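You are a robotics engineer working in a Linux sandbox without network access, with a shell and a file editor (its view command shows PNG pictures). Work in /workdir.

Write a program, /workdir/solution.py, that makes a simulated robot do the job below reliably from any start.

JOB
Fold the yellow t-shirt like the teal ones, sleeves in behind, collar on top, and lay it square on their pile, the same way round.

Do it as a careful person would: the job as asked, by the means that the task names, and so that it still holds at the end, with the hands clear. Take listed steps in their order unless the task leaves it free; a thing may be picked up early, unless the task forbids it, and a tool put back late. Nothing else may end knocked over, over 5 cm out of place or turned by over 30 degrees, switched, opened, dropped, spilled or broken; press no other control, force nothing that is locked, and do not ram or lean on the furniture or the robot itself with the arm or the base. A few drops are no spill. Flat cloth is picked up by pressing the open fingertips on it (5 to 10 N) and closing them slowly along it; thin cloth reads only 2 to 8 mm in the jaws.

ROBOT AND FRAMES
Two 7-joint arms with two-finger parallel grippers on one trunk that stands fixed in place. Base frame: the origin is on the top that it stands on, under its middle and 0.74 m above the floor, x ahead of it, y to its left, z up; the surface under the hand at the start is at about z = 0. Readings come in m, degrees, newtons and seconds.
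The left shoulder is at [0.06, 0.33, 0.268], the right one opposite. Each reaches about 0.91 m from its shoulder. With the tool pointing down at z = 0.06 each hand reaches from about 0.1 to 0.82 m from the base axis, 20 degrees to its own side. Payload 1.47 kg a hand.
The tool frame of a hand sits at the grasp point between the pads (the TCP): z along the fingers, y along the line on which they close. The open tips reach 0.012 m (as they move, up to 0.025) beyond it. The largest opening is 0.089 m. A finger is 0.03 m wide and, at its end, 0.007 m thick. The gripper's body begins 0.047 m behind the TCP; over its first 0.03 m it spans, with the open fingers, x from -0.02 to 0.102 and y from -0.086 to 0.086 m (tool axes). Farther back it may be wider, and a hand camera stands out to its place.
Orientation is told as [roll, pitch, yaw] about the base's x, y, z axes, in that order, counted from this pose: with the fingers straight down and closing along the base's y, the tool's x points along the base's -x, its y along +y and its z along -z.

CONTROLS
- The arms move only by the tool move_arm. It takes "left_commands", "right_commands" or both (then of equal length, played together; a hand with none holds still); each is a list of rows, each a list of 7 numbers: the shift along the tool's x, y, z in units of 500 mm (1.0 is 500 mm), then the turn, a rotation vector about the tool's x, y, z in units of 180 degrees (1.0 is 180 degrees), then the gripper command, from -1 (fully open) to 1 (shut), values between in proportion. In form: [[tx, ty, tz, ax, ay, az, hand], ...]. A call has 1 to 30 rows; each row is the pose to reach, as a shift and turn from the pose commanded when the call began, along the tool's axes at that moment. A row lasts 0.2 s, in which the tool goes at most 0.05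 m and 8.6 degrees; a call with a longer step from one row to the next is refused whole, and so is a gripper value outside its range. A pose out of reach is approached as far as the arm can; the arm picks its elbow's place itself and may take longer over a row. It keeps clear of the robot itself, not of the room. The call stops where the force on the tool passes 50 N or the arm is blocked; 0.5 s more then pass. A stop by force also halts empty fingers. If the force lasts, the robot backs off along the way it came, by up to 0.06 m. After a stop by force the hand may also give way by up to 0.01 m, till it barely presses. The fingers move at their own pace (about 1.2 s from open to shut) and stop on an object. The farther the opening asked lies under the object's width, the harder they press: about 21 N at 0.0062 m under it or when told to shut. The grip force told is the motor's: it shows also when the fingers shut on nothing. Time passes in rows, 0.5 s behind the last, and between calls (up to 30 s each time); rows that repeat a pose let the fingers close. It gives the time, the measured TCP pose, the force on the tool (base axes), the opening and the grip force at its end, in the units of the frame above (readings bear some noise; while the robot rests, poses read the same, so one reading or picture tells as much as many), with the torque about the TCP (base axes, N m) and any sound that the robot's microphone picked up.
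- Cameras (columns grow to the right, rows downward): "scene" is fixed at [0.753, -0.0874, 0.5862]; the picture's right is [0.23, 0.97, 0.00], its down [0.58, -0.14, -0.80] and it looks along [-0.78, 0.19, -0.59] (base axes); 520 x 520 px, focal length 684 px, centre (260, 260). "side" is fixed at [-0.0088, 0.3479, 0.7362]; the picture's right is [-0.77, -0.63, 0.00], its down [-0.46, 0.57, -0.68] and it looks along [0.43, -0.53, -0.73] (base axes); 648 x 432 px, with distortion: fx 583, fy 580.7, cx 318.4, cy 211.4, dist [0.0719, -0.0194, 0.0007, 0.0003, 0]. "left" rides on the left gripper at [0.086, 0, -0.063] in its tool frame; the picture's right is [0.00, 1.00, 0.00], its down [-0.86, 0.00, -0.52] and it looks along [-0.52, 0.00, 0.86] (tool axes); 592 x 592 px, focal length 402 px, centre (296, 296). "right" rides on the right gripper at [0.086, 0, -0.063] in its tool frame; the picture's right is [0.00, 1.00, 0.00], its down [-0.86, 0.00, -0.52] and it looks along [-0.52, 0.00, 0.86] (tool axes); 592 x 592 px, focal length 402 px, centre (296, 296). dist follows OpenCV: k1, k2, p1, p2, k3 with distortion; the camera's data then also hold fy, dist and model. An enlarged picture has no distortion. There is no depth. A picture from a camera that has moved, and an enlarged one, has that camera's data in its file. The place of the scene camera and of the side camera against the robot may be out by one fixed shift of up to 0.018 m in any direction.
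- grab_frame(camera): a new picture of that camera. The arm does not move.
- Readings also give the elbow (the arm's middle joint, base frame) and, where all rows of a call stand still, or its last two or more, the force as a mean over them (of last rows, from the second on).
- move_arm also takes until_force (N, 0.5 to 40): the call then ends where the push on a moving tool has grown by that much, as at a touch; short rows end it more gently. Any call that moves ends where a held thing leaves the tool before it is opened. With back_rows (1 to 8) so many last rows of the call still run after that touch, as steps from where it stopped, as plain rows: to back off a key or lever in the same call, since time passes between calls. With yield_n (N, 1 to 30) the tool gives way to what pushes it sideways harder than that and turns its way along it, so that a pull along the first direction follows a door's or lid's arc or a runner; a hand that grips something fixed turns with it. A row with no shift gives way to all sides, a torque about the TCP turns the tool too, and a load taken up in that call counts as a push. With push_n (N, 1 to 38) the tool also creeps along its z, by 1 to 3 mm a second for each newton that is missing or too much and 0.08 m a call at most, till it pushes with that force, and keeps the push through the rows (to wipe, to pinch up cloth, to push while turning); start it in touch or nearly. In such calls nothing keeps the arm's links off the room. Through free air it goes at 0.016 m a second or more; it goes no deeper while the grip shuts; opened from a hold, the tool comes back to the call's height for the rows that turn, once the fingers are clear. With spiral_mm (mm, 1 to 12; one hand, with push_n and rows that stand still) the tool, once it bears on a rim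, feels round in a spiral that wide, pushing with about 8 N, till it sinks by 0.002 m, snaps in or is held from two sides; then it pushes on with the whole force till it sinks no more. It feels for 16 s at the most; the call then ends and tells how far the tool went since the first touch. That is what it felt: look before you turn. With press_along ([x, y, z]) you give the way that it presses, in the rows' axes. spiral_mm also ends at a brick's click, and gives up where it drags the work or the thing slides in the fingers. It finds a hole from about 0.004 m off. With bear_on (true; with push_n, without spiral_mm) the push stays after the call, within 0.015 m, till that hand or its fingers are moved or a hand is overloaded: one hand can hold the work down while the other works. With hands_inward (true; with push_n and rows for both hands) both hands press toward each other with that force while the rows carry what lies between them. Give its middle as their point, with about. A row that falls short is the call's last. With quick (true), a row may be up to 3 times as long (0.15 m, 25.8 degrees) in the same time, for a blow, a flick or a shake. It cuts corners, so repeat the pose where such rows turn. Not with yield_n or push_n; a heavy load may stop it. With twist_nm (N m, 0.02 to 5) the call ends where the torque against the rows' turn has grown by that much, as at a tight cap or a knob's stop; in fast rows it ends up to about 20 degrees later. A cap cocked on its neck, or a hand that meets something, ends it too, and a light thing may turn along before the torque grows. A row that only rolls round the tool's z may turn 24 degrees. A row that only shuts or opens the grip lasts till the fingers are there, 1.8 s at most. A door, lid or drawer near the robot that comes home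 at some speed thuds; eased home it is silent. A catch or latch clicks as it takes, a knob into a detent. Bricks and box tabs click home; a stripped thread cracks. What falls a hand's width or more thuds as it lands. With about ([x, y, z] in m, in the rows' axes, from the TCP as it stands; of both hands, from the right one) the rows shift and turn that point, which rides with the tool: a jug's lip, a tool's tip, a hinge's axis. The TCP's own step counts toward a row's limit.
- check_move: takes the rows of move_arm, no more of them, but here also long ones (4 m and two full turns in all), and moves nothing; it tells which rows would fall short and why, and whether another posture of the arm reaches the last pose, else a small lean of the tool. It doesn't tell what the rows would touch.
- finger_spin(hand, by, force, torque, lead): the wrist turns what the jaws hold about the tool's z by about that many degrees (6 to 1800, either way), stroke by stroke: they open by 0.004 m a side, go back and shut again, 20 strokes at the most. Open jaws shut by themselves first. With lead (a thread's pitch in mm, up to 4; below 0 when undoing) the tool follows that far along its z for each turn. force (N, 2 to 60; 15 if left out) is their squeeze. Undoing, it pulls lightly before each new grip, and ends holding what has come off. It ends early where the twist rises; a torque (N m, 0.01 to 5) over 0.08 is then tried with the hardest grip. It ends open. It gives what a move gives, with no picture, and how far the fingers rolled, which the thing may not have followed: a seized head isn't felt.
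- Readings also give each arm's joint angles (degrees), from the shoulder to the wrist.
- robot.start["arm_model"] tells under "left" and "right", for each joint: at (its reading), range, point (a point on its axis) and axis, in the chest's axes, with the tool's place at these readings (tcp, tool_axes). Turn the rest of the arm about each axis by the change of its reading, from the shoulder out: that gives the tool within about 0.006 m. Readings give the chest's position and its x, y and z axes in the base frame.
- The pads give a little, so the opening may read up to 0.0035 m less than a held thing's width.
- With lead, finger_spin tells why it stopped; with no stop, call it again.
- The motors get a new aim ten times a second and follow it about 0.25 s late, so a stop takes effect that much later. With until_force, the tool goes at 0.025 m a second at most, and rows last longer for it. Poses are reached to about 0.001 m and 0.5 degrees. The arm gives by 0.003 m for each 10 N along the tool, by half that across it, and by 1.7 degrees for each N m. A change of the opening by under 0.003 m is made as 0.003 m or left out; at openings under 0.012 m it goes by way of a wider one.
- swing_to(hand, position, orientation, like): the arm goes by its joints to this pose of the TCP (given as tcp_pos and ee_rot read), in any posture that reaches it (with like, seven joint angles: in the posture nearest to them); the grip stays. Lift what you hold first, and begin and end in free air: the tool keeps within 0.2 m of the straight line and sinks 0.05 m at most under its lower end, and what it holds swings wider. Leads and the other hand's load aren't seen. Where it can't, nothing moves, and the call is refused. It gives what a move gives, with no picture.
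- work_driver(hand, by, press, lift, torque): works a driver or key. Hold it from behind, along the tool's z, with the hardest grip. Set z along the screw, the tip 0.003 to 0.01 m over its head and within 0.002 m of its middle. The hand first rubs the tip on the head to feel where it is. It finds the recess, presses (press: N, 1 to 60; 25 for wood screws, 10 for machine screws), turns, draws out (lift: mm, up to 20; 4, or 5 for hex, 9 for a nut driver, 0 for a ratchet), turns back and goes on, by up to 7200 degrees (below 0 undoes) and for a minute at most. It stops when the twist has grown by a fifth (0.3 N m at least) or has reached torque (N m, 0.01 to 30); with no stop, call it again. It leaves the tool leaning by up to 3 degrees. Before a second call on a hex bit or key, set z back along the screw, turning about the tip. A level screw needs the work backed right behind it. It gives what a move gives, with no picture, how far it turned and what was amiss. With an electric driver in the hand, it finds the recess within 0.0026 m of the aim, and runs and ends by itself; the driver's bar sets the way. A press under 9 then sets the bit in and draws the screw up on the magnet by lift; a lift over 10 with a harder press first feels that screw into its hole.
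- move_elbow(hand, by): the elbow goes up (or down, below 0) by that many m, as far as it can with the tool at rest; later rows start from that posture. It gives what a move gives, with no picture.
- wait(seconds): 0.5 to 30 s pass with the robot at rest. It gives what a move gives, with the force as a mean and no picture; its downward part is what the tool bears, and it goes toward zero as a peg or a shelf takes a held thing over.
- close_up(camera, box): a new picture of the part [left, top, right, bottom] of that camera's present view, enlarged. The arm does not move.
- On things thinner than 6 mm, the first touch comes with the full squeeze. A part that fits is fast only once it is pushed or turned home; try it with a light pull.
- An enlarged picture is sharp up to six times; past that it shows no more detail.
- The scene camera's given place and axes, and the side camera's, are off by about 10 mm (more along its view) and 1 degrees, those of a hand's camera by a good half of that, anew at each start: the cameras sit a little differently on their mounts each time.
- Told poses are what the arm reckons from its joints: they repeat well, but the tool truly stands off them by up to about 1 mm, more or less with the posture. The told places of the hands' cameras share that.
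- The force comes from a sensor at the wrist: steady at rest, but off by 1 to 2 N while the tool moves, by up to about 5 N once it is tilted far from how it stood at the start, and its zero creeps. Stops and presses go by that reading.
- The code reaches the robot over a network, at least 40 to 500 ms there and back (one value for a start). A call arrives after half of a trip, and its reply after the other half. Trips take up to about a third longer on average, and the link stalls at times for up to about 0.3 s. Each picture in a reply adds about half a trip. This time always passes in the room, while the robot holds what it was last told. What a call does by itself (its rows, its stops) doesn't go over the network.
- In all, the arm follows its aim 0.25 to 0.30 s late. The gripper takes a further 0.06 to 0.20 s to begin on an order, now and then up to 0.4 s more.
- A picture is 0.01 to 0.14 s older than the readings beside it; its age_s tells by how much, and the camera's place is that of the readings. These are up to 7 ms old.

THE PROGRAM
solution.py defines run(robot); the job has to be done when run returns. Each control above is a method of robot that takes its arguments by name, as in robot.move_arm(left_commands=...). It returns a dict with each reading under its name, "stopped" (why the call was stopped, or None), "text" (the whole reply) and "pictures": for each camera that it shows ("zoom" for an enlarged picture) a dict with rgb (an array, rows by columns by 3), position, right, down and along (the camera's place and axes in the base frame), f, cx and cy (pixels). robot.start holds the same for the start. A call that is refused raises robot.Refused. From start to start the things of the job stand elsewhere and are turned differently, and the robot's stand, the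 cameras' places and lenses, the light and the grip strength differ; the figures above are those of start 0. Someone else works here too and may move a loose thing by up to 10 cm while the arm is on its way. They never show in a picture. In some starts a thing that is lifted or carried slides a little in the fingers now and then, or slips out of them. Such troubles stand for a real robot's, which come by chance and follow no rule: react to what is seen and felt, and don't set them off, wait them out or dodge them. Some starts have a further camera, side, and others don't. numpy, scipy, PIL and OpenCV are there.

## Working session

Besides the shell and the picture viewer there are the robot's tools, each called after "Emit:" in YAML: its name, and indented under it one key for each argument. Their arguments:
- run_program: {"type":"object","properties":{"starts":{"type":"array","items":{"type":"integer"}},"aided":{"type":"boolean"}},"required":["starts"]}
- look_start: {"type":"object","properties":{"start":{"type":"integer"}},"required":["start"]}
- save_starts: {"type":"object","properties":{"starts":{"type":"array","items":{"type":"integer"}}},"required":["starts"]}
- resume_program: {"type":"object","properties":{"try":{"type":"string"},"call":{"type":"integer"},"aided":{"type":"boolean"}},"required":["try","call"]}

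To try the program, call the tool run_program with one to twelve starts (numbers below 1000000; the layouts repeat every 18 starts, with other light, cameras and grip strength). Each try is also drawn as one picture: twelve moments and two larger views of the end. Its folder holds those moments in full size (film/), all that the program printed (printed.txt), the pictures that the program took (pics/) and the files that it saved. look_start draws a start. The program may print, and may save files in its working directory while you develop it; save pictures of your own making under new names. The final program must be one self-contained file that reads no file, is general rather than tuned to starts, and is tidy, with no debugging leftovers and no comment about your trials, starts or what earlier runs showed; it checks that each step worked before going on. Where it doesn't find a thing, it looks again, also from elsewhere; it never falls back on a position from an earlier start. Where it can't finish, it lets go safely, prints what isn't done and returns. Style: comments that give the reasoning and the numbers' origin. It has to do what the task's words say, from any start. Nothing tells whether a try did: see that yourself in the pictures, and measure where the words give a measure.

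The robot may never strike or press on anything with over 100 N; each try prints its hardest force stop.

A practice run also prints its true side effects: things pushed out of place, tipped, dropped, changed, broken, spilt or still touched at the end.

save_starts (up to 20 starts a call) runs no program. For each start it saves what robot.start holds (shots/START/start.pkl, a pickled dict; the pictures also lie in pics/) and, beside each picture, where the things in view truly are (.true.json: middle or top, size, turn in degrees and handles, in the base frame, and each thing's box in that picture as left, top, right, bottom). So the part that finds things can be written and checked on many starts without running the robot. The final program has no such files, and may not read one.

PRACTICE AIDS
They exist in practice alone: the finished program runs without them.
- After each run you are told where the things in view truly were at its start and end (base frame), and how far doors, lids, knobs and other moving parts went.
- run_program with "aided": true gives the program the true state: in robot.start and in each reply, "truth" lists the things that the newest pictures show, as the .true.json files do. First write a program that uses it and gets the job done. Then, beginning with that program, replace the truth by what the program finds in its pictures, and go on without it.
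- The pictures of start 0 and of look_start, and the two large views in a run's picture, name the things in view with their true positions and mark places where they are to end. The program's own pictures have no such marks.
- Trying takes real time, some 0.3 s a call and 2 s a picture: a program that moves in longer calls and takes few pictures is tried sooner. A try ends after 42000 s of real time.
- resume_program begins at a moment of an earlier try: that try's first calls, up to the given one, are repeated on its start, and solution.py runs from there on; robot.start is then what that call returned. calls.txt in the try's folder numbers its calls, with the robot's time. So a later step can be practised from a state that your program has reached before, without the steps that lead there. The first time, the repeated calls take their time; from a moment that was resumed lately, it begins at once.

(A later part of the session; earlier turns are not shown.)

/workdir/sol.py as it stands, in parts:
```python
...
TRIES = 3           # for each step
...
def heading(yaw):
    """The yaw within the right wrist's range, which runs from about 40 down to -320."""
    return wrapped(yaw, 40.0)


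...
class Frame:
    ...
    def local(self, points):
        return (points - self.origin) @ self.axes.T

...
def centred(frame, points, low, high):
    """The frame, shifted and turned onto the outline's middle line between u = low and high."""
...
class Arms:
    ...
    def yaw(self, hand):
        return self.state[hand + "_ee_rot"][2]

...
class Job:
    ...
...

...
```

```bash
            spin = Rotation.from_matrix(axes.T @ goal).as_rotvec()
            rows.append([*(shift / 0.5).tolist(), *(spin / np.pi).tolist(), float(1 - 2 * opening / WIDE)])
        return rows

    def play(self, poses, **options):
        """Go through the poses (hand -> list), one row for each, and check that the hands got there."""
        count = len(next(iter(poses.values())))
        for first in range(0, count, 30):
            part = {hand: sequence[first:first + 30] for hand, sequence in poses.items()}
            commands = {hand + "_commands": self.rows(hand, part[hand]) for hand in part}
            self.state = self.robot.move_arm(**commands, **options)
            self.asked.update({hand: part[hand][-1].opening for hand in part})
            stopped = self.state["stopped"]
            if stopped and "until_force" in options:
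                return
            if stopped and "left the tool" in stopped:
                raise Slipped("the cloth slipped out of the fingers")
            if stopped:
                raise Trouble(f"an arm was stopped ({stopped})")
            for hand in part:
                # A press creeps along the tool by itself, so that its end isn't known beforehand.
                if "push_n" not in options and np.linalg.norm(self.pose(hand).tip - part[hand][-1].tip) > 0.02:
                    raise Trouble(f"the {hand} hand could not reach its place")

    def lines(self, ways, step):
        """Poses along straight lines through the waypoints (hand -> list), the hands in step."""
        now = {hand: self.pose(hand) for hand in ways}
        poses = {hand: [] for hand in ways}
        for leg in zip(*ways.values()):
            goals = dict(zip(ways, leg))
            spins = {hand: Rotation.from_matrix(now[hand].axes.T @ goals[hand].axes).as_rotvec() for hand in ways}
            count = 1
            for hand in ways:
                a, b, angle = now[hand], goals[hand], np.linalg.norm(spins[hand])
                # The limits hold for the TCP, which lies up to 0.025 m behind the tips.
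                travel = np.linalg.norm(b.tip - a.tip) + 0.025 * angle
                travel += abs(tip_reach(b.opening) - tip_reach(a.opening))
                count = max(count, int(np.ceil(travel / step)), int(np.ceil(np.degrees(angle) / 8.3)))
            for hand in ways:
                a, b = now[hand], goals[hand]
                poses[hand] += [Pose(a.tip + f * (b.tip - a.tip),
                                     a.axes @ Rotation.from_rotvec(f * spins[hand]).as_matrix(),
                                     a.opening + f * (b.opening - a.opening))
                                for f in np.arange(1, count + 1) / count]
            now = goals
        return poses

    def move(self, step=0.047, **ways):
        """Go through the waypoints in rows a little under the limits of 0.05 m and 8.6 degrees."""
        self.play(self.lines(ways, step))

    def swing(self, hand, pose):
        """Go by the joints, into the posture with the elbow straight over the line from shoulder to wrist.

        That posture leaves the most room for the straight moves that follow."""
        tcp = pose.tip - pose.axes[:, 2] * tip_reach(self.asked[hand])
        roll, pitch, yaw = Rotation.from_matrix(pose.axes @ FINGERS_DOWN).as_euler("xyz", degrees=True).tolist()
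        side = HANDS[hand]
        wrist = tcp - pose.axes[:, 2] * 0.2
        inward = float(np.degrees(np.arctan2(-side * wrist[1] - SHOULDER[1], wrist[0] - SHOULDER[0])))
        like = [inward, -15, 0, 120, 0, 75, inward - heading(-side * yaw) - 180]
        self.state = self.robot.swing_to(hand=hand, position=tcp.tolist(), orientation=[roll, pitch, yaw], like=like)
        if self.state["stopped"]:
            raise Trouble(f"an arm was stopped ({self.state['stopped']})")

    def touch(self, hand, lowest, force):
        """Lower the hand until it bears on something with that force; gives the fingertips' height."""
        pose = self.pose(hand)
        self.play(self.lines({hand: [pose._replace(tip=np.array([*pose.tip[:2], lowest]))]}, 0.005), until_force=force)
        return self.pose(hand).tip[2]

    def pinch(self, bites, force, least):
        """Gather cloth between the fingers; tells whether every hand holds at least that thickness.

        bites: hand -> (pose of the open fingertips on the cloth, direction toward the cloth's edge).
        The inner finger stays where it presses while the outer one sweeps the edge toward it, so
        that the rest of the shirt isn't dragged along."""
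        self.move(0.015, **{hand: [pose._replace(tip=pose.tip + UP * 0.002)] for hand, (pose, _) in bites.items()})
        poses = {}
        for hand, (pose, out) in bites.items():
            tcp, axes = self.tool(hand)
            # Three rows build up the press, six close slowly, and two wait for the lagging fingers.
            openings = [pose.opening] * 3 + [*np.linspace(pose.opening, 0, 7)[1:], 0.0, 0.0]
            poses[hand] = [Pose(tcp - out * (pose.opening - max(o, 0.004)) / 2 + axes[:, 2] * tip_reach(o), axes, o)
                           for o in openings]
        with suppress(Slipped):
            self.play(poses, push_n=force)
            return all(self.opening(hand) > least for hand in bites)
        return False

    def arch(self, ends, count):
        """Carry the cloth over to the ends (hand -> pose); after a slip go back instead, and tell False.

        The way is a fifth flatter than the half circle on which the flap would swing, so that it
        stays slack and doesn't pull at the part that lies still."""
        poses = {}
        for hand, end in ends.items():
            tip, axes, _ = self.pose(hand)
            spin = Rotation.from_matrix(axes.T @ end.axes).as_rotvec()
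            rise = 0.8 * np.linalg.norm((end.tip - tip)[:2]) / 2
            poses[hand] = [Pose(tip + (end.tip - tip) * (1 - np.cos(np.pi * f)) / 2 + UP * rise * np.sin(np.pi * f),
                                axes @ Rotation.from_rotvec(f * spin).as_matrix(), 0.0)
                           for f in np.arange(1, count + 1) / count]
        try:
            self.play(poses)
            return True
        except Slipped:
            away = sum(np.linalg.norm([pose.tip - self.pose(hand).tip for pose in poses[hand]], axis=1) for hand in ends)
            with suppress(Slipped):
                self.move(**{hand: poses[hand][np.argmin(away)::-1] for hand in ends})
            return False

    def let_go(self, strokes, rise=0.08):
        """Open, stroke along the vector (hand -> vector) to wipe the cloth off the fingers, and rise."""
        ways = {}
        for hand, stroke in strokes.items():
            tip, axes, _ = self.pose(hand)
            places = [tip + stroke * f for f in (0, 0, 0, 1 / 3, 2 / 3, 1)] + [tip + stroke + UP * rise]
            ways[hand] = [Pose(place, axes, AJAR) for place in places]
        self.move(0.035, **ways)

    def withdraw(self):
        """Set down whatever is held, and lift both hands well over the table and the pile."""
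        for hand in HANDS:
            with suppress(Trouble, self.robot.Refused):
                if self.asked[hand] == 0 and self.pose(hand).tip[2] > 0.03:
                    self.touch(hand, 0.03, 3)
        for hand in HANDS:
            with suppress(Trouble, self.robot.Refused):
                self.let_go({hand: np.zeros(3)}, max(0.2 - self.pose(hand).tip[2], 0.0))


# ---------------------------------------------------------------- seeing

class Eye:
    """The right hand's camera."""

    def __init__(self, arms):
        self.arms = arms
        self.error = np.zeros(6)    # its shift and turn on the mount, in its own axes

    def picture(self):
        picture = self.arms.robot.grab_frame(camera="right")["pictures"]["right"]
        return dict(picture, opening=self.arms.opening("right"))

    @staticmethod
    def pose_over(place, height, yaw, pitch):
        """The pose that brings the camera over the place; at a pitch of CAMERA_TILT it looks straight
        down, and with less the place shows higher in the picture, away from the fingers."""
        axes = attitude(yaw, pitch)
        tcp = np.array([place[0], place[1], height]) - axes @ CAMERA
        # The hand keeps its distance from the trunk, and the arm reaches no farther left this high up.
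        tcp[:2] = max(tcp[0], 0.17), min(tcp[1], 0.11)
        return Pose(tcp + axes[:, 2] * tip_reach(WIDE), axes, WIDE)

    def to_table(self, picture, pixels, z, error=None):
        """Where the pixels' rays meet the level z."""
        error = self.error if error is None else error
        axes = np.array([picture["right"], picture["down"], picture["along"]]).T
        place = picture["position"] + axes @ error[:3]
        rays = np.column_stack([(pixels + 0.5 - [picture["cx"], picture["cy"]]) / picture["f"], np.ones(len(pixels))])
        rays = rays @ (axes @ Rotation.from_rotvec(error[3:]).as_matrix()).T
        return (place + rays * (z - place[2]) / np.minimum(rays[:, 2:], -0.05))[:, :2]

    @staticmethod
    def hidden(picture):
        """The pixels at the picture's rim and on the fingers, where cloth may go on unseen."""
        s, c = np.sin(np.radians(CAMERA_TILT)), np.cos(np.radians(CAMERA_TILT))
        axes = np.array([[0, 1, 0], [-c, 0, -s], [-s, 0, c]])
        half, end = picture["opening"] / 2, tip_reach(picture["opening"]) + 0.005
        mask = np.zeros(picture["rgb"].shape[:2], np.uint8)
        # Each finger (0.03 m wide, 0.007 m thick at its end), with 0.007 m round it for the mount's play.
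        for side in (1, -1):
            box = np.array([[x, side * (half + y), z] for x in (-0.022, 0.022)
                            for y, z in ((-0.007, end), (0.014, end), (-0.007, -0.05), (0.04, -0.05))])
            seen = (box - CAMERA) @ axes.T
            pixels = seen[:, :2] / seen[:, 2:] * picture["f"] + [picture["cx"], picture["cy"]]
            cv2.fillConvexPoly(mask, cv2.convexHull(pixels.astype(np.int32)), 1)
        # Within that, the black fingers are what is far darker than the table and the cloth.
        value = cv2.blur(picture["rgb"].max(axis=2), (3, 3))
        mask &= cv2.dilate((value < 0.4 * np.percentile(value, 75)).astype(np.uint8), np.ones((11, 11), np.uint8))
        mask[:3] = mask[-3:] = mask[:, :3] = mask[:, -3:] = 1
        return mask.astype(bool)

    @staticmethod
    def coloured(picture, colour):
        """The pixels of that colour, told by shares of the brightness, which shadow and exposure leave alone.

        The limits lie about midway between the cloth and a grey table under a colour cast."""
        r, g, b = cv2.GaussianBlur(picture["rgb"].astype(np.float32), (0, 0), 0.8).transpose(2, 0, 1)
        total = r + g + b + 20      # the 20 keeps the grain in black parts from counting
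        if colour == "yellow":
            mask = ((r - b) / total > 0.24) & (g > 0.5 * r)
        else:
            mask = ((g - r) / total > 0.12) & (g > 0.9 * b)
        return cv2.morphologyEx(mask.astype(np.uint8), cv2.MORPH_OPEN, np.ones((3, 3), np.uint8))

    def rims(self, picture, colour, hidden):
        """The rims of that colour's patches on the table, largest first, each as (pixels, which are not hidden)."""
        found = []
        for rim in cv2.findContours(self.coloured(picture, colour), cv2.RETR_EXTERNAL, cv2.CHAIN_APPROX_NONE)[0]:
            rim = rim[:, 0]
            points = self.to_table(picture, rim, 0.0)
            area, (x, y) = cv2.contourArea(points.astype(np.float32)), points.mean(axis=0)
            # Specks under 10 square cm, and things behind the robot or out of its reach, aren't shirts.
            if area > 0.001 and 0.05 < x < 0.75 and -0.75 < y < 0.45:
                smooth = sum(np.roll(rim, k, axis=0) for k in range(-2, 3)) / 5
                found.append((area, smooth, ~hidden[rim[:, 1], rim[:, 0]]))
        return [patch[1:] for patch in sorted(found, key=lambda patch: -patch[0])]

    def outline(self, picture, colour, z):
        """The largest patch of that colour, or None."""
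        for pixels, clear in self.rims(picture, colour, self.hidden(picture)):
            return Seen(picture, self.to_table(picture, pixels, z), clear)
        return None

    def pile_edge(self, picture, z):
        """The points of the pile's edge that show beside the yellow shirt."""
        covered = cv2.dilate(self.coloured(picture, "yellow"), np.ones((15, 15), np.uint8)).astype(bool)
        pieces = [pixels[clear] for pixels, clear in self.rims(picture, "teal", self.hidden(picture) | covered)]
        return self.to_table(picture, np.vstack([np.zeros((0, 2)), *pieces]), z)

    def mismatch(self, outline, level, thickness):
        """The share of the view round the fingers that contradicts this outline of the yellow shirt."""
        picture = self.picture()
        rows, columns = np.mgrid[0:picture["rgb"].shape[0]:8, 0:picture["rgb"].shape[1]:8].reshape(2, -1)
        foot, top = (self.to_table(picture, np.column_stack([columns, rows]), z) for z in (level, level + thickness))
        near = np.linalg.norm(foot - self.arms.pose("right").tip[:2], axis=1) < 0.11
        near &= ~self.hidden(picture)[rows, columns]
        yellow = self.coloured(picture, "yellow")[rows, columns][near] > 0
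        # Only rays that pass 8 mm inside or outside the edge, over the cloth's whole height, can tell.
        depths = np.array([depth(foot[near], outline), depth(top[near], outline)])
        return np.mean(np.where(yellow, depths.max(axis=0) < -0.008, depths.min(axis=0) > 0.008))

    def calibrate(self, whole, others):
        """Find how the camera sits on its mount: so that all its views of the flat shirt agree.

        whole shows the whole shirt. Gives the gap that four fifths of the others' edges stay under."""
        rim = self.rims(whole, "yellow", self.hidden(whole))[0][0]
        parts = [(picture, pixels[clear][::5]) for picture in others
                 for pixels, clear in self.rims(picture, "yellow", self.hidden(picture))[:1]]
        if len(parts) < 2:
            return np.inf
        spread = np.array([0.006] * 3 + [0.01] * 3)     # the mount's stated play, in metres and radians
        blur = 0.002                                    # of an edge: between one and two pixels

        def misfit(x):
            points = np.vstack([self.to_table(picture, pixels, FLAT, x * spread) for picture, pixels in parts])
            return np.concatenate([gaps(points, self.to_table(whole, rim, FLAT, x * spread)) / blur, x])

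        x = np.zeros(6)
        for scale in (5.0, 1.0):
            x = least_squares(misfit, x, loss="soft_l1", f_scale=scale, max_nfev=15).x
        self.error = x * spread
        return np.percentile(np.abs(misfit(x)[:-6]), 80) * blur


# ---------------------------------------------------------------- the job

class Job:
    # Here the left hand is out of the views and high over anything on the table. At a yaw of 180
    # the hands' cameras point away from the robot and from each other.
    ASIDE = Pose(np.array([0.38, 0.34, 0.2]), attitude(180), AJAR)

    def __init__(self, robot):
        self.arms = Arms(robot)
        self.eye = Eye(self.arms)
        self.pile = self.pile_top = self.pile_picture = None
        self.shirt = None                   # as it lay spread
        self.frame = self.points = None     # the shirt's axes and outline when last seen

    # ---- looking

    def go_over(self, place, height, yaw, pitch, via=None):
        """Bring the camera over the place, and the left hand out of the way."""
        ways = {"left": [self.ASIDE], "right": [self.eye.pose_over(place, height, yaw, pitch)]}
        self.arms.move(**{hand: ([via[hand]] if via else []) + way for hand, way in ways.items()})

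    def find(self, colour, z):
        """The whole outline of the shirt of that colour: from where the hand is, or else from elsewhere."""
        lookouts = list(LOOKOUTS)
        for attempt in range(len(LOOKOUTS) + 2 * TRIES):
            seen = self.eye.outline(self.eye.picture(), colour, z)
            if seen and seen.clear.mean() > 0.99:
                return seen
            if seen:
                # Its middle lies from what shows toward where it is cut off.
                place = 0.7 * seen.points.mean(axis=0) + 0.3 * seen.points[~seen.clear].mean(axis=0)
            elif lookouts:
                place = lookouts.pop(0)
            else:
                break
            # From high up, and turned by turns so that the fingers hide other parts.
            with suppress(self.arms.robot.Refused):
                self.arms.swing("right", self.eye.pose_over(place, 0.53, (-90, -180)[attempt % 2], 22))
        raise Trouble(f"the {colour} shirt could not be seen whole from anywhere")

    def track(self, unchanged, z):
        """Look at the shirt, and carry its axes along by the part of the outline that wasn't folded."""
        shape = self.frame.local(self.points)
        shape = shape[unchanged(*shape.T)][::4]
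        for _ in range(TRIES):
            points = self.find("yellow", z).points
            frame = refit(self.frame, lambda frame: gaps(frame.world(shape), points))
            if roughness(gaps(frame.world(shape), points)) < 0.008:
                self.frame, self.points = frame, points
                return
            self.go_over(points.mean(axis=0), 0.5, -135, 20)
        raise Trouble("the shirt has been pulled out of shape")

    def follow_pile(self, picture):
        """Take over the pile's new place if it was moved; tells whether it was seen where it was thought."""
        edge = self.eye.pile_edge(picture, self.pile_top - 0.01)[::3]
        if len(edge) < 40:      # under 10 cm of edge can't fix a place
            return False

        def misfit(frame):
            return gaps(frame.local(edge), self.pile.shape)

        if roughness(misfit(self.pile.frame)) < 0.005:
            return True
        frame = refit(self.pile.frame, misfit)
        if roughness(misfit(frame)) < 0.004:
            self.pile.frame = frame
        return False

    def still_there(self, outline, level, thickness):
        """Whether the cloth under the right hand lies as last seen; a shift of 1.5 cm spoils 4 % of the view."""
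        return self.eye.mismatch(outline, level, thickness) < 0.04

    def find_pile(self):
        """Find the pile, feel how high it is, and take a close picture of it."""
        arms = self.arms
        arms.swing("left", self.ASIDE)
        arms.swing("right", self.eye.pose_over((0.36, -0.38), 0.48, -70, 22))
        for _ in range(TRIES):
            middle = self.find("teal", 0.03).points.mean(axis=0)
            spot = middle + [0.03, 0.0]     # away from the raised collar
            arms.move(right=[Pose(np.array([*spot, z]), attitude(-70), AJAR) for z in (0.16, 0.1)])
            self.pile_top = arms.touch("right", 0.004, 2)
            self.go_over(middle, self.pile_top + 0.3, -60, 25)
            # The rounded rim of the top shirt is widest about 1 cm under its face.
            seen = self.find("teal", self.pile_top - 0.01)
            if self.pile_top > 0.01 and depth([spot], seen.points)[0] > 0.02:
                self.pile_picture = seen.picture
                return
        raise Trouble("the height of the pile could not be felt")

    def measure(self):
        """Calibrate the camera on the flat shirt, then measure the shirt and the pile."""
        eye = self.eye
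        middle = np.array([0.3, 0.0])
        for _ in range(TRIES):
            # Turning the camera shows up its sideways errors; moving it shows up its height.
            pictures = []
            for y, height, yaw, pitch in ((-0.03, 0.38, -30, 25), (-0.16, 0.52, -90, 31), (0.06, 0.48, -90, 25)):
                self.go_over((middle[0] + 0.04, min(middle[1], 0.0) + y), height, yaw, pitch)
                pictures.append(eye.picture())
            seen = eye.outline(pictures[-1], "yellow", FLAT)
            self.go_over((seen.points.mean(axis=0) if seen else middle) + [0.04, 0.0], 0.52, -180, 20)
            seen = self.find("yellow", FLAT)
            middle = seen.points.mean(axis=0)
            # Views that can't be brought to agree within 2 mm mean that the shirt was moved meanwhile.
            if eye.calibrate(seen.picture, pictures) > 0.002:
                eye.error = np.zeros(6)
                continue
            self.points = eye.outline(seen.picture, "yellow", FLAT).points
            self.shirt = FlatShirt(self.points)
            self.frame = self.shirt.frame
            if self.shirt.lopsided < 0.015:
                self.pile = Folded(eye.outline(self.pile_picture, "teal", self.pile_top - 0.01).points)
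                return
        raise Trouble("the shirt does not show as lying spread and still")

    # ---- folding

    def turn_over(self, approach, bites, ends, strokes, attempt, count):
        """Pinch the cloth and carry it over to the ends. If it has moved or isn't held, leave it lying."""
        arms = self.arms
        hover = {hand: pose._replace(tip=pose.tip + UP * 0.03) for hand, (pose, _) in bites.items()}
        arms.move(**{hand: [approach[hand], hover.get(hand, approach[hand])] for hand in HANDS})
        if not self.still_there(self.points, 0.0, 0.015):
            return
        # The press is the middle of the 5 to 10 N that cloth needs, later its upper end; cloth reads 2 mm or more.
        if arms.pinch(bites, 9 if attempt else 7, 0.0015) and arms.arch(ends, count):
            arms.let_go({hand: strokes[hand] for hand in bites})
        else:
            arms.let_go({hand: out * 0.02 + UP * 0.003 for hand, (_, out) in bites.items()})

    def fold_side(self, side):
        """Fold whatever lies beyond the crease on that side (1 is left) onto the back.

        The arm of that side takes the hem's corner and the other one the sleeve, so they never cross."""
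        # A crease's roll, and hanging later, each take a few millimetres of the width.
        crease = self.pile.width / 2 + 0.0045
        for attempt in range(TRIES + 1):
            frame, length = self.frame, self.shirt.length
            outline = frame.local(self.points)
            axes, out = attitude(frame.yaw + 180), side * frame.v
            approach, bites, ends = {}, {}, {}
            for hand, own in HANDS.items():
                at_hem = own == side
                part = outline[(outline[:, 0] > 0.55 * length) == at_hem]
                # A finger's half width and a little more in from the hem's corner, or down from the sleeve's.
                if at_hem:
                    u = part[np.argmax(side * part[:, 1] + 0.5 * part[:, 0]), 0] - 0.02
                else:
                    u = part[np.argmax(side * part[:, 1]), 0] + 0.017
                beyond = (side * crossings(outline, 0, u)).max() - crease
                # The inner finger stands 3 cm in on the cloth, the outer one just beside its edge.
                v = crease + beyond - min(0.03 if at_hem else 0.033, beyond / 2)
                near = frame.at(u, side * v, 0.11) if at_hem else frame.at(0.13, own * 0.08, 0.13)
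                approach[hand] = Pose(near, axes, 0.043)
                if beyond > 0.018:
                    bites[hand] = (Pose(frame.at(u, side * v, FLAT) + out * 0.043 / 2, axes, 0.043), out)
                    # The end mirrors the bite about the crease, on top of the layers that lie there.
                    # A sleeve hangs longer from the fingers, so it is given 16 mm more slack.
                    slack = 0.0 if at_hem else 0.016
                    z = 0.018 if side < 0 and not at_hem else 0.014
                    ends[hand] = Pose(frame.at(u, side * (2 * crease - v + slack), z), axes, 0.0)
            if not bites:
                return
            if attempt == TRIES:
                raise Trouble("the side stays sticking out")
            # Stroking on inward turns the pinched edge over and lays it flat.
            self.turn_over(approach, bites, ends, dict.fromkeys(HANDS, -out * 0.03 + UP * 0.003), attempt, 12)
            via = {hand: Pose(frame.at(length - 0.035 if own == side else 0.13, own * 0.14, 0.12), axes, AJAR)
                   for hand, own in HANDS.items()}
            self.go_over(frame.at(0.6 * length, 0.0), 0.47, frame.yaw - 180, 20, via)
            self.track(lambda u, v: side * v < 0.04, STRIP)

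    def fold_hem(self):
        """Fold the lower half up over the sleeves, so that the packet is as long as the pile."""
        fold = self.pile.length - self.shirt.collar
        # The fingers stay upright, so the last 5.5 cm of cloth double back under them in a Z,
        # which falls open when the packet hangs. Twice that length is missing from the way.
        doubled = 0.055
        for attempt in range(TRIES + 1):
            frame = centred(self.frame, self.points, 0.04, fold - 0.04)
            if self.frame.local(self.points)[:, 0].max() > self.shirt.length - 0.02:
                frame = centred(self.frame, self.points, 0.04, self.shirt.length - 0.04)
            outline, upright = frame.local(self.points), attitude(frame.yaw + 180)
            approach, bites, ends = {}, {}, {}
            for hand, side in HANDS.items():
                out = side * frame.v
                u = crossings(outline, 1, side * 0.06)[1] - 0.02
                v = (side * crossings(outline, 0, u)).max() - 0.025
                # The grippers are wider than the strip, so they lean apart; at the end they also
                # lean away from the robot, as the elbows bend no further.
                axes = turn(frame.u, -side * 8) @ upright
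                approach[hand] = Pose(frame.at(u, side * 0.12, 0.1), axes, 0.04)
                if u > fold + 1.5 * doubled:
                    bites[hand] = (Pose(frame.at(u, side * v, 2 * FLAT) + out * 0.04 / 2, axes, 0.04), out)
                    # The hem comes to rest on the sleeves, which lie nearly 3 cm high.
                    ends[hand] = Pose(frame.at(2 * (fold + doubled) - u, side * (v + 0.002), 0.028),
                                      turn(frame.v, 15) @ turn(frame.u, -side * 14) @ upright, 0.0)
            if not bites:
                return
            if attempt == TRIES:
                raise Trouble("the hem stays lying out")
            self.turn_over(approach, bites, ends, dict.fromkeys(HANDS, UP * 0.006), attempt, 14)
            via = {hand: Pose(frame.at(0.16, side * 0.13, 0.15), upright, AJAR) for hand, side in HANDS.items()}
            self.go_over(frame.at(0.12, 0.0), 0.34, frame.yaw - 90, 20, via)
            self.track(lambda u, v: u < fold - 0.04, PACKET)

    # ---- stacking

    def bring(self, pose, yaw, step):
        """Take the right hand to the pose, which has that yaw, turning the way that the wrist allows."""
        now, start = self.arms.pose("right"), heading(self.arms.yaw("right"))
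        way = [pose]
        if abs(heading(yaw) - start) > 120:
            # Halfway it keeps 0.3 m ahead of the shoulder, where the arm has room to turn.
            middle = (now.tip + pose.tip) / 2
            middle[0], middle[2] = max(middle[0], SHOULDER[0] + 0.3), max(now.tip[2], pose.tip[2])
            way.insert(0, Pose(middle, attitude((heading(yaw) + start) / 2), pose.opening))
        self.arms.move(step, right=way)

    def pick(self, packet, level, collar_up):
        """Lift the packet by the middle of its fold; gives how far it hangs down, or None if it isn't held.

        It is always taken so that its hem side comes to face along the tool's -y."""
        arms = self.arms
        places, ends = edges(packet.shape, 1, -0.055, 0.055)
        slope, fold = np.polyfit(places, ends[:, 1], 1)
        middle = edges(packet.shape, 0, fold - 0.06, fold - 0.02)[1].mean()
        frame = packet.frame.moved(fold + slope * middle, middle, -np.degrees(np.arctan(slope)) / 2)
        yaw = frame.yaw - (270 if collar_up else 90)
        # On the table the hand leans outward, so that the outer finger gets under the fold and the
        # layers are gripped flat. On the pile it stays upright, or it would catch a teal shirt.
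        lean, opening = 0 if level else 25, 0.052
        bite = Pose(frame.at(opening / 2 - PACKET_BITE, 0.0, level + PACKET + 0.0002 * lean),
                    turn(frame.v, lean) @ attitude(yaw), opening)
        self.bring(bite._replace(tip=bite.tip + UP * 0.045), yaw, 0.047)
        if not self.still_there(packet.outline(), level, 0.03):
            return None
        # All layers together read well over 3 mm; less is only the top one, which would pull out.
        if not arms.pinch({"right": (bite, frame.u)}, 9, 0.003):
            arms.let_go({"right": UP * 0.003})
            return None
        hang = fold - packet.shape[:, 0].min() - PACKET_BITE
        # Rising on an arc round the collar's end stands the packet up without dragging it.
        way = [frame.at(-0.05, 0.0, level + 0.08), frame.at(-0.1, 0.0, level + 0.16),
               frame.at(-0.1, 0.0, self.pile_top + hang + 0.05)]
        arms.move(0.03, right=[Pose(place, attitude(yaw), 0.0) for place in way])
        return hang

    def carry(self, hang):
        """Bring the hanging packet over the pile, hem side outward, and make sure of the pile's place."""
        for u, v in ((-0.04, 0.0), (0.05, 0.0), (-0.04, 0.08), (0.05, -0.08), (-0.04, 0.0)):
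            frame = self.pile.frame
            yaw = frame.yaw - 270
            self.bring(Pose(frame.at(u, v, self.pile_top + hang + 0.05), attitude(yaw), 0.0), yaw, 0.03)
            if self.follow_pile(self.eye.picture()):
                return
        raise Trouble("the pile could not be found again")

    def lay(self, hang):
        """Set the collar's end down on the pile's, and swing the fold over it down to the far edge."""
        arms, frame, top = self.arms, self.pile.frame, self.pile_top
        upright, near = attitude(frame.yaw - 270), -self.pile.length / 2
        # From the pile's near edge to the fingers, when the packet lies in the middle; 4 mm keep it taut.
        reach = (self.pile.length + hang - PACKET_BITE) / 2 + 0.004
        # The fingers lean toward the level so that the fold isn't crimped, as far as the arm reaches.
        distance = np.linalg.norm(frame.at(near + reach, 0.0)[:2] - SHOULDER)
        lean = np.interp(distance, [0.405, 0.47], [55, 42])
        # The collar's end hangs a little ahead of the fingers, so they start 15 mm short of the edge.
        way = [Pose(frame.at(u, 0.0, top + hang + 0.05), turn(frame.v, 45) @ upright, 0.0) for u in (0.0, near - 0.015)]
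        arms.move(0.03, right=way)
        way = []
        for f in np.linspace(0, 1, 15):
            # The arc starts 3 cm low and sags by 2 cm: slack cloth rolls down instead of sliding.
            angle = f * np.pi / 2
            radius = (hang - 0.03) * (1 - f) + reach * f - 0.02 * np.sin(2 * angle)
            tip = frame.at(near - 0.015 * (1 - f) + radius * np.sin(angle), 0.0, top + PACKET * f + radius * np.cos(angle))
            way.append(Pose(tip, turn(frame.v, 45 + f * (lean - 45)) @ upright, 0.0))
        arms.move(0.025, right=way)
        # Open, and draw the lower finger out from under the fold before rising.
        tip, axes, _ = arms.pose("right")
        clear = tip + frame.u * 0.04 + UP * 0.02
        arms.move(0.02, right=[Pose(tip, axes, AJAR)] * 3 + [Pose(clear, turn(frame.v, -8) @ axes, AJAR),
                                                             Pose(clear + UP * 0.07, turn(frame.v, -30) @ axes, AJAR)])

    def find_packet(self, place, yaw):
        """The packet near that place, turned about so (or None), and the level on which it lies."""
        self.go_over(place, self.pile_top + 0.32, self.arms.yaw("right"), 22)
        seen = self.find("yellow", self.pile_top + PACKET)
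        self.follow_pile(seen.picture)
        level = self.pile_top if depth([seen.points.mean(axis=0)], self.pile.outline())[0] > 0 else 0.0
        return Folded(self.eye.outline(seen.picture, "yellow", level + PACKET).points, yaw), level

    def stack(self):
        """Lay the packet on the pile; take it up again if it was lost or lies off the edges."""
        packet, level, collar_up = Folded(self.points, self.frame.yaw), 0.0, False
        for attempt in range(TRIES + 1):
            # Hanging evens out a packet somewhat, so only one that is far off is given up.
            if not packet.resembles(self.pile, TOLERANCE + 0.015):
                raise Trouble("the shirt is not folded like the teal ones")
            if collar_up and packet.offset(self.pile) < TOLERANCE - 0.004:
                return
            if attempt == TRIES:
                raise Trouble("the shirt stays off the pile's edges")
            expected = packet.frame
            try:
                hang = self.pick(packet, level, collar_up)
                if hang:
                    expected = None
                    self.carry(hang)
                    expected = self.pile.frame
                    self.lay(hang)
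            except Slipped:
                self.arms.let_go({"right": np.zeros(3)})
            tip, axes, _ = self.arms.pose("right")
            packet, level = self.find_packet(*((expected.origin, expected.yaw) if expected else (tip, None)))
            # Where the fold has come down toward the hem side, that side is underneath.
            collar_up = packet.frame.u @ axes[:, 1] < 0

    def smooth(self):
        """Pat the packet flat from the fold to the collar; a stroke would skew it."""
        frame = self.pile.frame
        # Leaning lifts the camera, so that only the fingertips touch.
        axes = turn(frame.v, 12) @ attitude(frame.yaw - 180)
        for share in (0.37, 0.13, -0.1, -0.32):
            above = Pose(frame.at(share * self.pile.length, 0.0, self.pile_top + 0.055), axes, WIDE)
            # Closer to the shoulder than this, the elbow would have to bend past its limit.
            if np.linalg.norm(above.tip[:2] - SHOULDER) > 0.21:
                self.arms.move(right=[above])
                self.arms.touch("right", self.pile_top, 5)
                self.arms.move(right=[above])

    def inspect(self):
        """Lift the hand clear and judge the result by the job's measure."""
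        frame = self.pile.frame
        packet, _ = self.find_packet(frame.origin, frame.yaw)
        if not packet.resembles(self.pile, TOLERANCE):
            raise Trouble(f"the shirt measures {packet.length:.3f} by {packet.width:.3f} m, "
                          f"the pile {self.pile.length:.3f} by {self.pile.width:.3f} m")
        if packet.offset(self.pile) > TOLERANCE:
            raise Trouble(f"an edge of the shirt lies {packet.offset(self.pile):.3f} m from the pile's")


def run(robot):
    job = Job(robot)
    steps = [("finding the pile", job.find_pile),
             ("measuring the shirt", job.measure),
             ("folding in the left side", lambda: job.fold_side(1)),
             ("folding in the right side", lambda: job.fold_side(-1)),
             ("folding up the hem", job.fold_hem),
             ("laying the shirt on the pile", job.stack),
             ("smoothing it", job.smooth),
             ("leaving it neat and square", job.inspect)]
    for done, (_, step) in enumerate(steps):
        try:
            step()
        except (Trouble, robot.Refused) as trouble:
            job.arms.withdraw()
            print(f"Stopped, as {trouble}. Not done: {', '.join(name for name, _ in steps[done:])}.")
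            return
    print("Done: the shirt is folded and lies square on the pile.")
E
cat > dev/tail.py <<'E'


# ================================================================ development wrapper
import pickle, time, traceback, os
KEY = {0: (0.101, -0.01), 1: (0.175, 0.005), 2: (0.116, -0.1), 3: (0.091, 0.026), 4: (0.105, -0.083), 5: (0.094, 0.041), 6: (0.137, -0.004), 7: (0.193, 0.022), 8: (0.16, 0.065), 9: (0.105, 0.008), 10: (0.115, -0.068), 11: (0.106, 0.029), 12: (0.081, 0.098), 13: (0.081, -0.023), 14: (0.096, 0.044), 15: (0.117, 0.01), 16: (0.143, 0.024), 17: (0.125, 0.13)}
np.set_printoptions(precision=4, suppress=True, linewidth=200)
_log = []; K = {}; VAR = {}
def log(*a):
    _log.append(' '.join(str(x) for x in a))
    with open('log.txt', 'w') as f: f.write('\n'.join(_log) + '\n')

class Spy:
    def __init__(s, robot):
        s.r = robot; s.start = robot.start; s.Refused = robot.Refused; s.n = 0; s.truth = {}; s.stage = 'v'; s.op = 0.089; s.note(robot.start)
    def note(s, r):
        t = r.get('truth')
        if r.get('right_opening') is not None: s.op = r['right_opening']
        for x in ((t['things'] if isinstance(t, dict) else t) or []):
            k = x['name']
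            if 'teal' in k: k = 'teal_top' if x['centre'][2] > 0.02 else 'teal_low'
            s.truth[k] = x
    def __getattr__(s, name):
        def call(**kw):
            try: r = getattr(s.r, name)(**kw)
            except s.Refused as e: log('REFUSED', name, e); raise
            s.n += 1; s.note(r)
            if name == 'grab_frame':
                k = 0
                while os.path.exists('%s%d.pkl' % (s.stage, k)): k += 1
                nm = '%s%d' % (s.stage, k); p = r['pictures'][kw['camera']]
                pickle.dump(dict(p, opening=s.op), open(nm + '.pkl', 'wb')); cv2.imwrite(nm + '.png', p['rgb'][:, :, ::-1])
                y = s.truth.get('yellow t-shirt')
                log(s.n, 'PIC', nm, {k: y[k] for k in y if k not in ('name', 'box', 'corners')} if y else '')
            elif 'left_tcp_pos' in r:
                log(s.n, name, 't=%.1f' % r['t'], {k: v for k, v in kw.items() if 'commands' not in k and name != 'swing_to'}, (r.get('stopped') or '')[:90], *[l for l in (r.get('text') or '').split('\n') if 'sound' in l.lower() or 'heard' in l.lower()])
                for h in ('left', 'right'):
                    if h + '_commands' in kw or kw.get('hand') == h:
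                        log('     ', h[0], r[h + '_tcp_pos'], r[h + '_ee_rot'], 'F', r[h + '_ft_force'], 'op', r[h + '_opening'], 'j', r[h + '_joint angles'])
            return r
        return call

def staged(cls, name, label, note=None):
    f = getattr(cls, name)
    def g(self, *a, **k):
        spy = (self.arms if hasattr(self, 'arms') else self).robot; old = spy.stage
        if label:
            spy.stage = label + (''.join('+' if x == 1 else '-' for x in a) if name == 'fold_side' else '')
            log('==', name, 'after call', spy.n)
        try:
            if 'BEFORE' in globals(): BEFORE(self, name, a)
            out = f(self, *a, **k)
            if note: log('  >>', name, note(self, out, *a))
            if 'AFTER' in globals(): AFTER(self, name, a)
        except Exception as e:
            log('  !!', name, repr(e)); raise
        finally: spy.stage = old
        return out
    setattr(cls, name, g)
def _f(f): return f'{f.origin} {f.yaw:.1f}'
def _p(p): return f'{_f(p.frame)} {p.length:.3f}x{p.width:.3f} filled {p.filled:.2f}'
def _edge(j, out, pic):
    e = j.eye.pile_edge(pic, j.pile_top - 0.01)[::3]
    return f'{out} n {len(e)} rough {roughness(gaps(j.pile.frame.local(e), j.pile.shape)) if len(e) else 0:.4f} {_f(j.pile.frame)}'
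staged(Job, 'find_pile', 'v', lambda j, o: j.pile_top)
staged(Job, 'measure', 'a', lambda j, o: f'shirt {_f(j.frame)} L {j.shirt.length:.4f} collar {j.shirt.collar:.4f} lop {j.shirt.lopsided:.4f} pile {_p(j.pile)}')
staged(Eye, 'calibrate', None, lambda e, o, *a: f'{o:.4f} {e.error}')
staged(Job, 'fold_side', 'b'); staged(Job, 'fold_hem', 'c', lambda j, o: _p(Folded(j.points, j.frame.yaw)))
staged(Job, 'track', None, lambda j, o, *a: f'{_f(j.frame)} box {j.frame.local(j.points).min(0)} {j.frame.local(j.points).max(0)}')
staged(Eye, 'mismatch', 'm', lambda e, o, *a: f'{o:.3f}')
staged(Arms, 'pinch', None, lambda s, o, b, *a: f'{o} {[s.opening(h) for h in b]}')
staged(Job, 'pick', 'd', lambda j, o, p, *a: f'{o} {a} op {j.arms.opening("right")}'); staged(Job, 'carry', 'e'); staged(Job, 'lay', 'f', lambda j, o, *a: '')
staged(Job, 'follow_pile', None, _edge)
staged(Job, 'find_packet', 'h', lambda j, o, *a: f'{_p(o[0])} level {o[1]:.3f} offset {o[0].offset(j.pile):.4f}')
staged(Job, 'smooth', 'p'); staged(Job, 'inspect', 'i')
_run = run
def run(robot):
    spy = Spy(robot); t0 = time.time()
    y = spy.truth.get('yellow t-shirt')
    if y:
        key = min(KEY, key=lambda k: np.linalg.norm(np.array(y['neck'][:2]) - KEY[k]))
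        K.update(VAR.get(key, {})); log('layout', key, VAR.get(key, {})); log(spy.truth.get('teal_top')); log(y)
    try: _run(spy)
    except Exception:
        log(traceback.format_exc()); print(traceback.format_exc()[-300:])
    log('wall', time.time() - t0)
E
python3 - <<'E'
import re
s=open('/workdir/dev/fake.py').read()
old=s[s.index("        def draw(shape"):s.index("        t = [x for x in s.truth")]
new='''        jj, ii = np.meshgrid(np.arange(592) - 295.5, np.arange(592) - 295.5)
        rays = jj[..., None] / 402 * p['right'] + ii[..., None] / 402 * p['down'] + p['along']
        def draw(shape, o, a, z, col):
            u = np.array([np.cos(a), np.sin(a)]); v = np.array([-u[1], u[0]])
            M = np.zeros((2000, 2000), np.uint8); cv2.fillPoly(M, [np.round((shape * 2000 + 1000) * 16).astype(np.int32)], 1, shift=4)
            P = (p['position'] + rays * (z - p['position'][2]) / np.minimum(rays[..., 2:], -0.01))[..., :2] - np.array(o[:2])
            im[cv2.remap(M, (P @ u * 2000 + 1000).astype(np.float32), (P @ v * 2000 + 1000).astype(np.float32), cv2.INTER_NEAREST) > 0] = col
'''
s=s.replace(old,new)
s=s.replace("if 'push_n' in kw and not s.laid or s.pinches == 3 and not left_commands and right_commands and right_commands[-1][6] == 1: s.pinches += 1; s.held = s.pinches >= 4","if 'push_n' in kw: s.pinches += 1; s.held = s.pinches >= 4")
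s=s.replace("STRIP = [(0, 0), (-0.004, 0.025), (-0.015, 0.05), (-0.005, 0.085), (0.385, 0.085)]","STRIP = [(0, 0), (-0.004, 0.025), (-0.015, 0.05), (-0.005, 0.087), (0.385, 0.087)]")
open('/workdir/dev/fake.py','w').write(s)
E
cat sol.py dev/tail.py > solution.py; time python3 dev/fake.py 0 10 17
```

```text
Done: the shirt is folded and lies square on the pile.
0 ok, t = 126.0 /tmp/tmp6mmpiw6a
    ('right', 121) pinches 4 err 0.000 [ 0.234 -0.412  0.203] [-26. -74.   1. 171.   0.  75.   6.]
Done: the shirt is folded and lies square on the pile.
10 ok, t = 122.5 /tmp/tmpnoohcogk
Done: the shirt is folded and lies square on the pile.
17 ok, t = 125.2 /tmp/tmprdo2c_68
real	0m6.047s
user	0m5.649s
sys	0m0.544s
```

```bash
cd /workdir; python3 dev/fake.py 1 2 3 4 5 6 7 8 9 11 12 13 14 15 16 2>&1 | grep -v "^Done"; d=$(python3 dev/fake.py 10 | tail -1 | awk '{print $NF}'); grep -vE "^      |PIC" $d/log.txt | cut -c1-170 | grep -E "^(==|  >>|  !!|REF)"; grep -A12 "== smooth" $d/log.txt | tail -8 | cut -c1-200; grep -A3 "== inspect" $d/log.txt | cut -c1-200; grep -A2 "== inspect" runs/006_start10/log.txt | cut -c1-200
```

```text
1 ok, t = 126.8 /tmp/tmpe5prqcoy
2 ok, t = 125.8 /tmp/tmp9fzajg9x
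3 ok, t = 125.8 /tmp/tmpfllzpvwu
4 ok, t = 127.0 /tmp/tmp3_ccidml
    ('right', 118) pinches 4 err 0.000 [ 0.256 -0.384  0.203] [-12. -67.  -9. 168.  -3.  73. -43.]
5 ok, t = 120.3 /tmp/tmp2_aykvhu
    ('right', 119) pinches 4 err 0.000 [ 0.243 -0.434  0.203] [-27. -66.  -7. 168.  -2.  71. -33.]
6 ok, t = 121.1 /tmp/tmp448dw__4
7 ok, t = 125.0 /tmp/tmpv9_k3jo9
8 ok, t = 125.6 /tmp/tmpbn3fvxzo
    ('right', 115) pinches 4 err 0.000 [ 0.254 -0.387  0.203] [-16. -71.  -2. 170.  -1.  73.  -6.]
9 ok, t = 116.6 /tmp/tmpqsv_za41
    ('right', 123) pinches 4 err 0.000 [ 0.279 -0.369  0.236] [-11. -70.  -6. 166.   2.  71. -31.]
11 ok, t = 125.4 /tmp/tmpr4itsbft
    ('right', 124) pinches 4 err 0.000 [ 0.319 -0.364  0.268] [ -8. -67.  -1. 164.   1.  62.  -4.]
12 ok, t = 125.6 /tmp/tmpmgk0_n8x
    ('right', 125) pinches 4 err 0.000 [ 0.273 -0.352  0.203] [ -7. -66.   3. 168.   0.  70.  18.]
13 ok, t = 127.0 /tmp/tmpfxglog85
14 ok, t = 125.4 /tmp/tmpslp_ma_j
15 ok, t = 126.8 /tmp/tmp8yf991b5
16 ok, t = 126.8 /tmp/tmph1ah8onf
== find_pile after call 0
  >> find_pile 0.03846666666666667
== measure after call 7
  >> calibrate 0.0004 [-0.0002 -0.0002  0.0009 -0.0002  0.0002 -0.0002]
  >> measure shirt [ 0.1161 -0.0676] 16.0 L 0.3827 collar 0.0150 lop 0.0008 pile [ 0.269  -0.4331] -31.0 0.190x0.166 filled 0.97
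== fold_side after call 15
== mismatch after call 16
  >> mismatch 0.000
  >> pinch True [0.004, 0.004]
  >> track [ 0.1164 -0.0678] 15.9 box [-0.0153 -0.2355] [0.3839 0.088 ]
== fold_side after call 23
== mismatch after call 24
  >> mismatch 0.000
  >> pinch True [0.004, 0.004]
  >> track [ 0.1162 -0.0671] 15.9 box [-0.0168 -0.0882] [0.3847 0.088 ]
== fold_hem after call 31
== mismatch after call 32
  >> mismatch 0.000
  >> pinch True [0.004, 0.004]
  >> track [ 0.1179 -0.0667] 15.8 box [-0.0171 -0.0849] [0.1749 0.0844]
  >> fold_hem [ 0.1938 -0.0455] 16.0 0.192x0.169 filled 0.96
== pick after call 39
== mismatch after call 40
  >> mismatch 0.000
  >> pinch True [0.009]
  >> pick 0.15653274046565305 (0.0, False) op 0.009
== carry after call 44
  >> follow_pile True n 313 rough 0.0003 [ 0.269  -0.4331] -31.0
== lay after call 46
  >> lay 
== find_packet after call 49
  >> follow_pile False n 0 rough 0.0000 [ 0.269  -0.4331] -31.0
  >> find_packet [ 0.2692 -0.4334] -31.0 0.189x0.165 filled 0.97 level 0.038 offset 0.0010
== smooth after call 51
== inspect after call 60
== find_packet after call 60
  >> follow_pile False n 0 rough 0.0000 [ 0.269  -0.4331] -31.0
  >> find_packet [ 0.2695 -0.4332] -31.0 0.189x0.166 filled 0.97 level 0.038 offset 0.0013
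54 move_arm t=111.1 {} 
      r [0.3315, -0.4706, 0.1052] [0.0, -12.0, 149.0] F [0.0, 0.0, 0.0] op 0.089 j [-27.7, -10.9, -0.0, 149.0, 0.8, 53.9, 2.6]
55 move_arm t=112.0 {} 
      r [0.2924, -0.4471, 0.1052] [0.0, -12.0, 149.0] F [0.0, 0.0, 0.0] op 0.089 j [-27.5, -20.4, 0.2, 157.5, 1.0, 54.8, 3.0]
56 move_arm t=114.9 {'until_force': 5} touch
      r [0.2924, -0.4471, 0.063] [0.0, -12.0, 149.0] F [0.0, 0.0, 0.0] op 0.089 j [-27.3, -10.4, 0.0, 160.4, 1.2, 41.9, 2.8]
57 move_arm t=115.8 {} 
      r [0.2924, -0.4471, 0.1052] [0.0, -12.0, 149.0] F [0.0, 0.0, 0.0] op 0.089 j [-27.3, -20.4, 0.0, 157.5, 0.9, 54.8, 3.0]
== inspect after call 60
== find_packet after call 60
61 move_arm t=122.2 {} 
      l [0.38, 0.34, 0.2245] [0.0, 0.0, 180.0] F [0.0, 0.0, 0.0] op 0.03 j [-1.7, -29.4, -0.1, 144.9, -0.0, 64.5, -1.8]
== inspect () after call 45
46 move_arm t=95.9 {} 
      r [0.3052, -0.3948, 0.2471] [-0.6, 25.0, 58.2] F [0.4, -0.2, 0.6] op 0.0888 j [-14.1, -36.0, 15.2, 145.6, -13.3, 81.6, 122.3] e [-0.0638, -0.285, 0.5349]
--
== inspect () after call 53
54 move_arm t=110.8 {} 
      r [0.3034, -0.3948, 0.2467] [-0.3, 25.2, 58.5] F [-0.2, -0.2, 0.3] op 0.0888 j [-13.6, -36.0, 14.9, 145.7, -13.5, 81.9, 122.4] e [-0.0641, -0.286, 0.5351]
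```

```bash
cd /workdir; python3 - <<'E'
s=open('sol.py').read()
s=s.replace('''        doubled = 0.055
        for attempt in range(TRIES + 1):
            frame = centred(self.frame, self.points, 0.04, fold - 0.04)
            if self.frame.local(self.points)[:, 0].max() > self.shirt.length - 0.02:
                frame = centred(self.frame, self.points, 0.04, self.shirt.length - 0.04)
''','''        doubled = 0.055
        self.frame = centred(self.frame, self.points, 0.04, self.shirt.length - 0.04)
        for attempt in range(TRIES + 1):
            frame = self.frame
''')
s=s.replace('''        self.go_over(place, self.pile_top + 0.32, self.arms.yaw("right"), 22)
''','''        # Looking across the table keeps the hand away from the shoulder; take the nearer of the two ways.
        across = self.pile.frame.yaw - 270
        if heading(self.arms.yaw("right")) > across + 120:
            across += 180
        self.go_over(place, self.pile_top + 0.32, across, 22)
''')
s=s.replace("SHOULDER) > 0.21:","SHOULDER) > 0.19:")
open('sol.py','w').write(s)
E
cat sol.py dev/tail.py > solution.py; python3 dev/fake.py $(seq 0 17) 2>&1 | grep -vE "^Done| ok, "
```

```text
    ('right', 118) pinches 4 err 0.000 [ 0.269 -0.335  0.214] [ -1. -65.  10. 166.  -2.  73.  36.]
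    ('right', 120) pinches 4 err 0.000 [ 0.224 -0.435  0.055] [-27. -28.   0. 174.  -9.  45. -24.]
```

```bash
cd /workdir; sed -i 's/SHOULDER) > 0.19:/SHOULDER) > 0.2:/' sol.py; cat sol.py dev/tail.py > solution.py; python3 dev/fake.py 5 6 9 10 13 2>&1 | grep -vE "^Done| ok, "; python3 -c "
import pickle;print(pickle.load(open('shots/0/start.pkl','rb'))['arm_model']['right']['range'])"
```

```text
    ('right', 118) pinches 4 err 0.000 [ 0.269 -0.335  0.214] [ -1. -65.  10. 166.  -2.  73.  36.]
[[-175.0, 175.0], [-116.0, 118.0], [-175.0, 175.0], [-3.0, 181.0], [-175.0, 175.0], [-95.0, 178.0], [-175.0, 175.0]]
```

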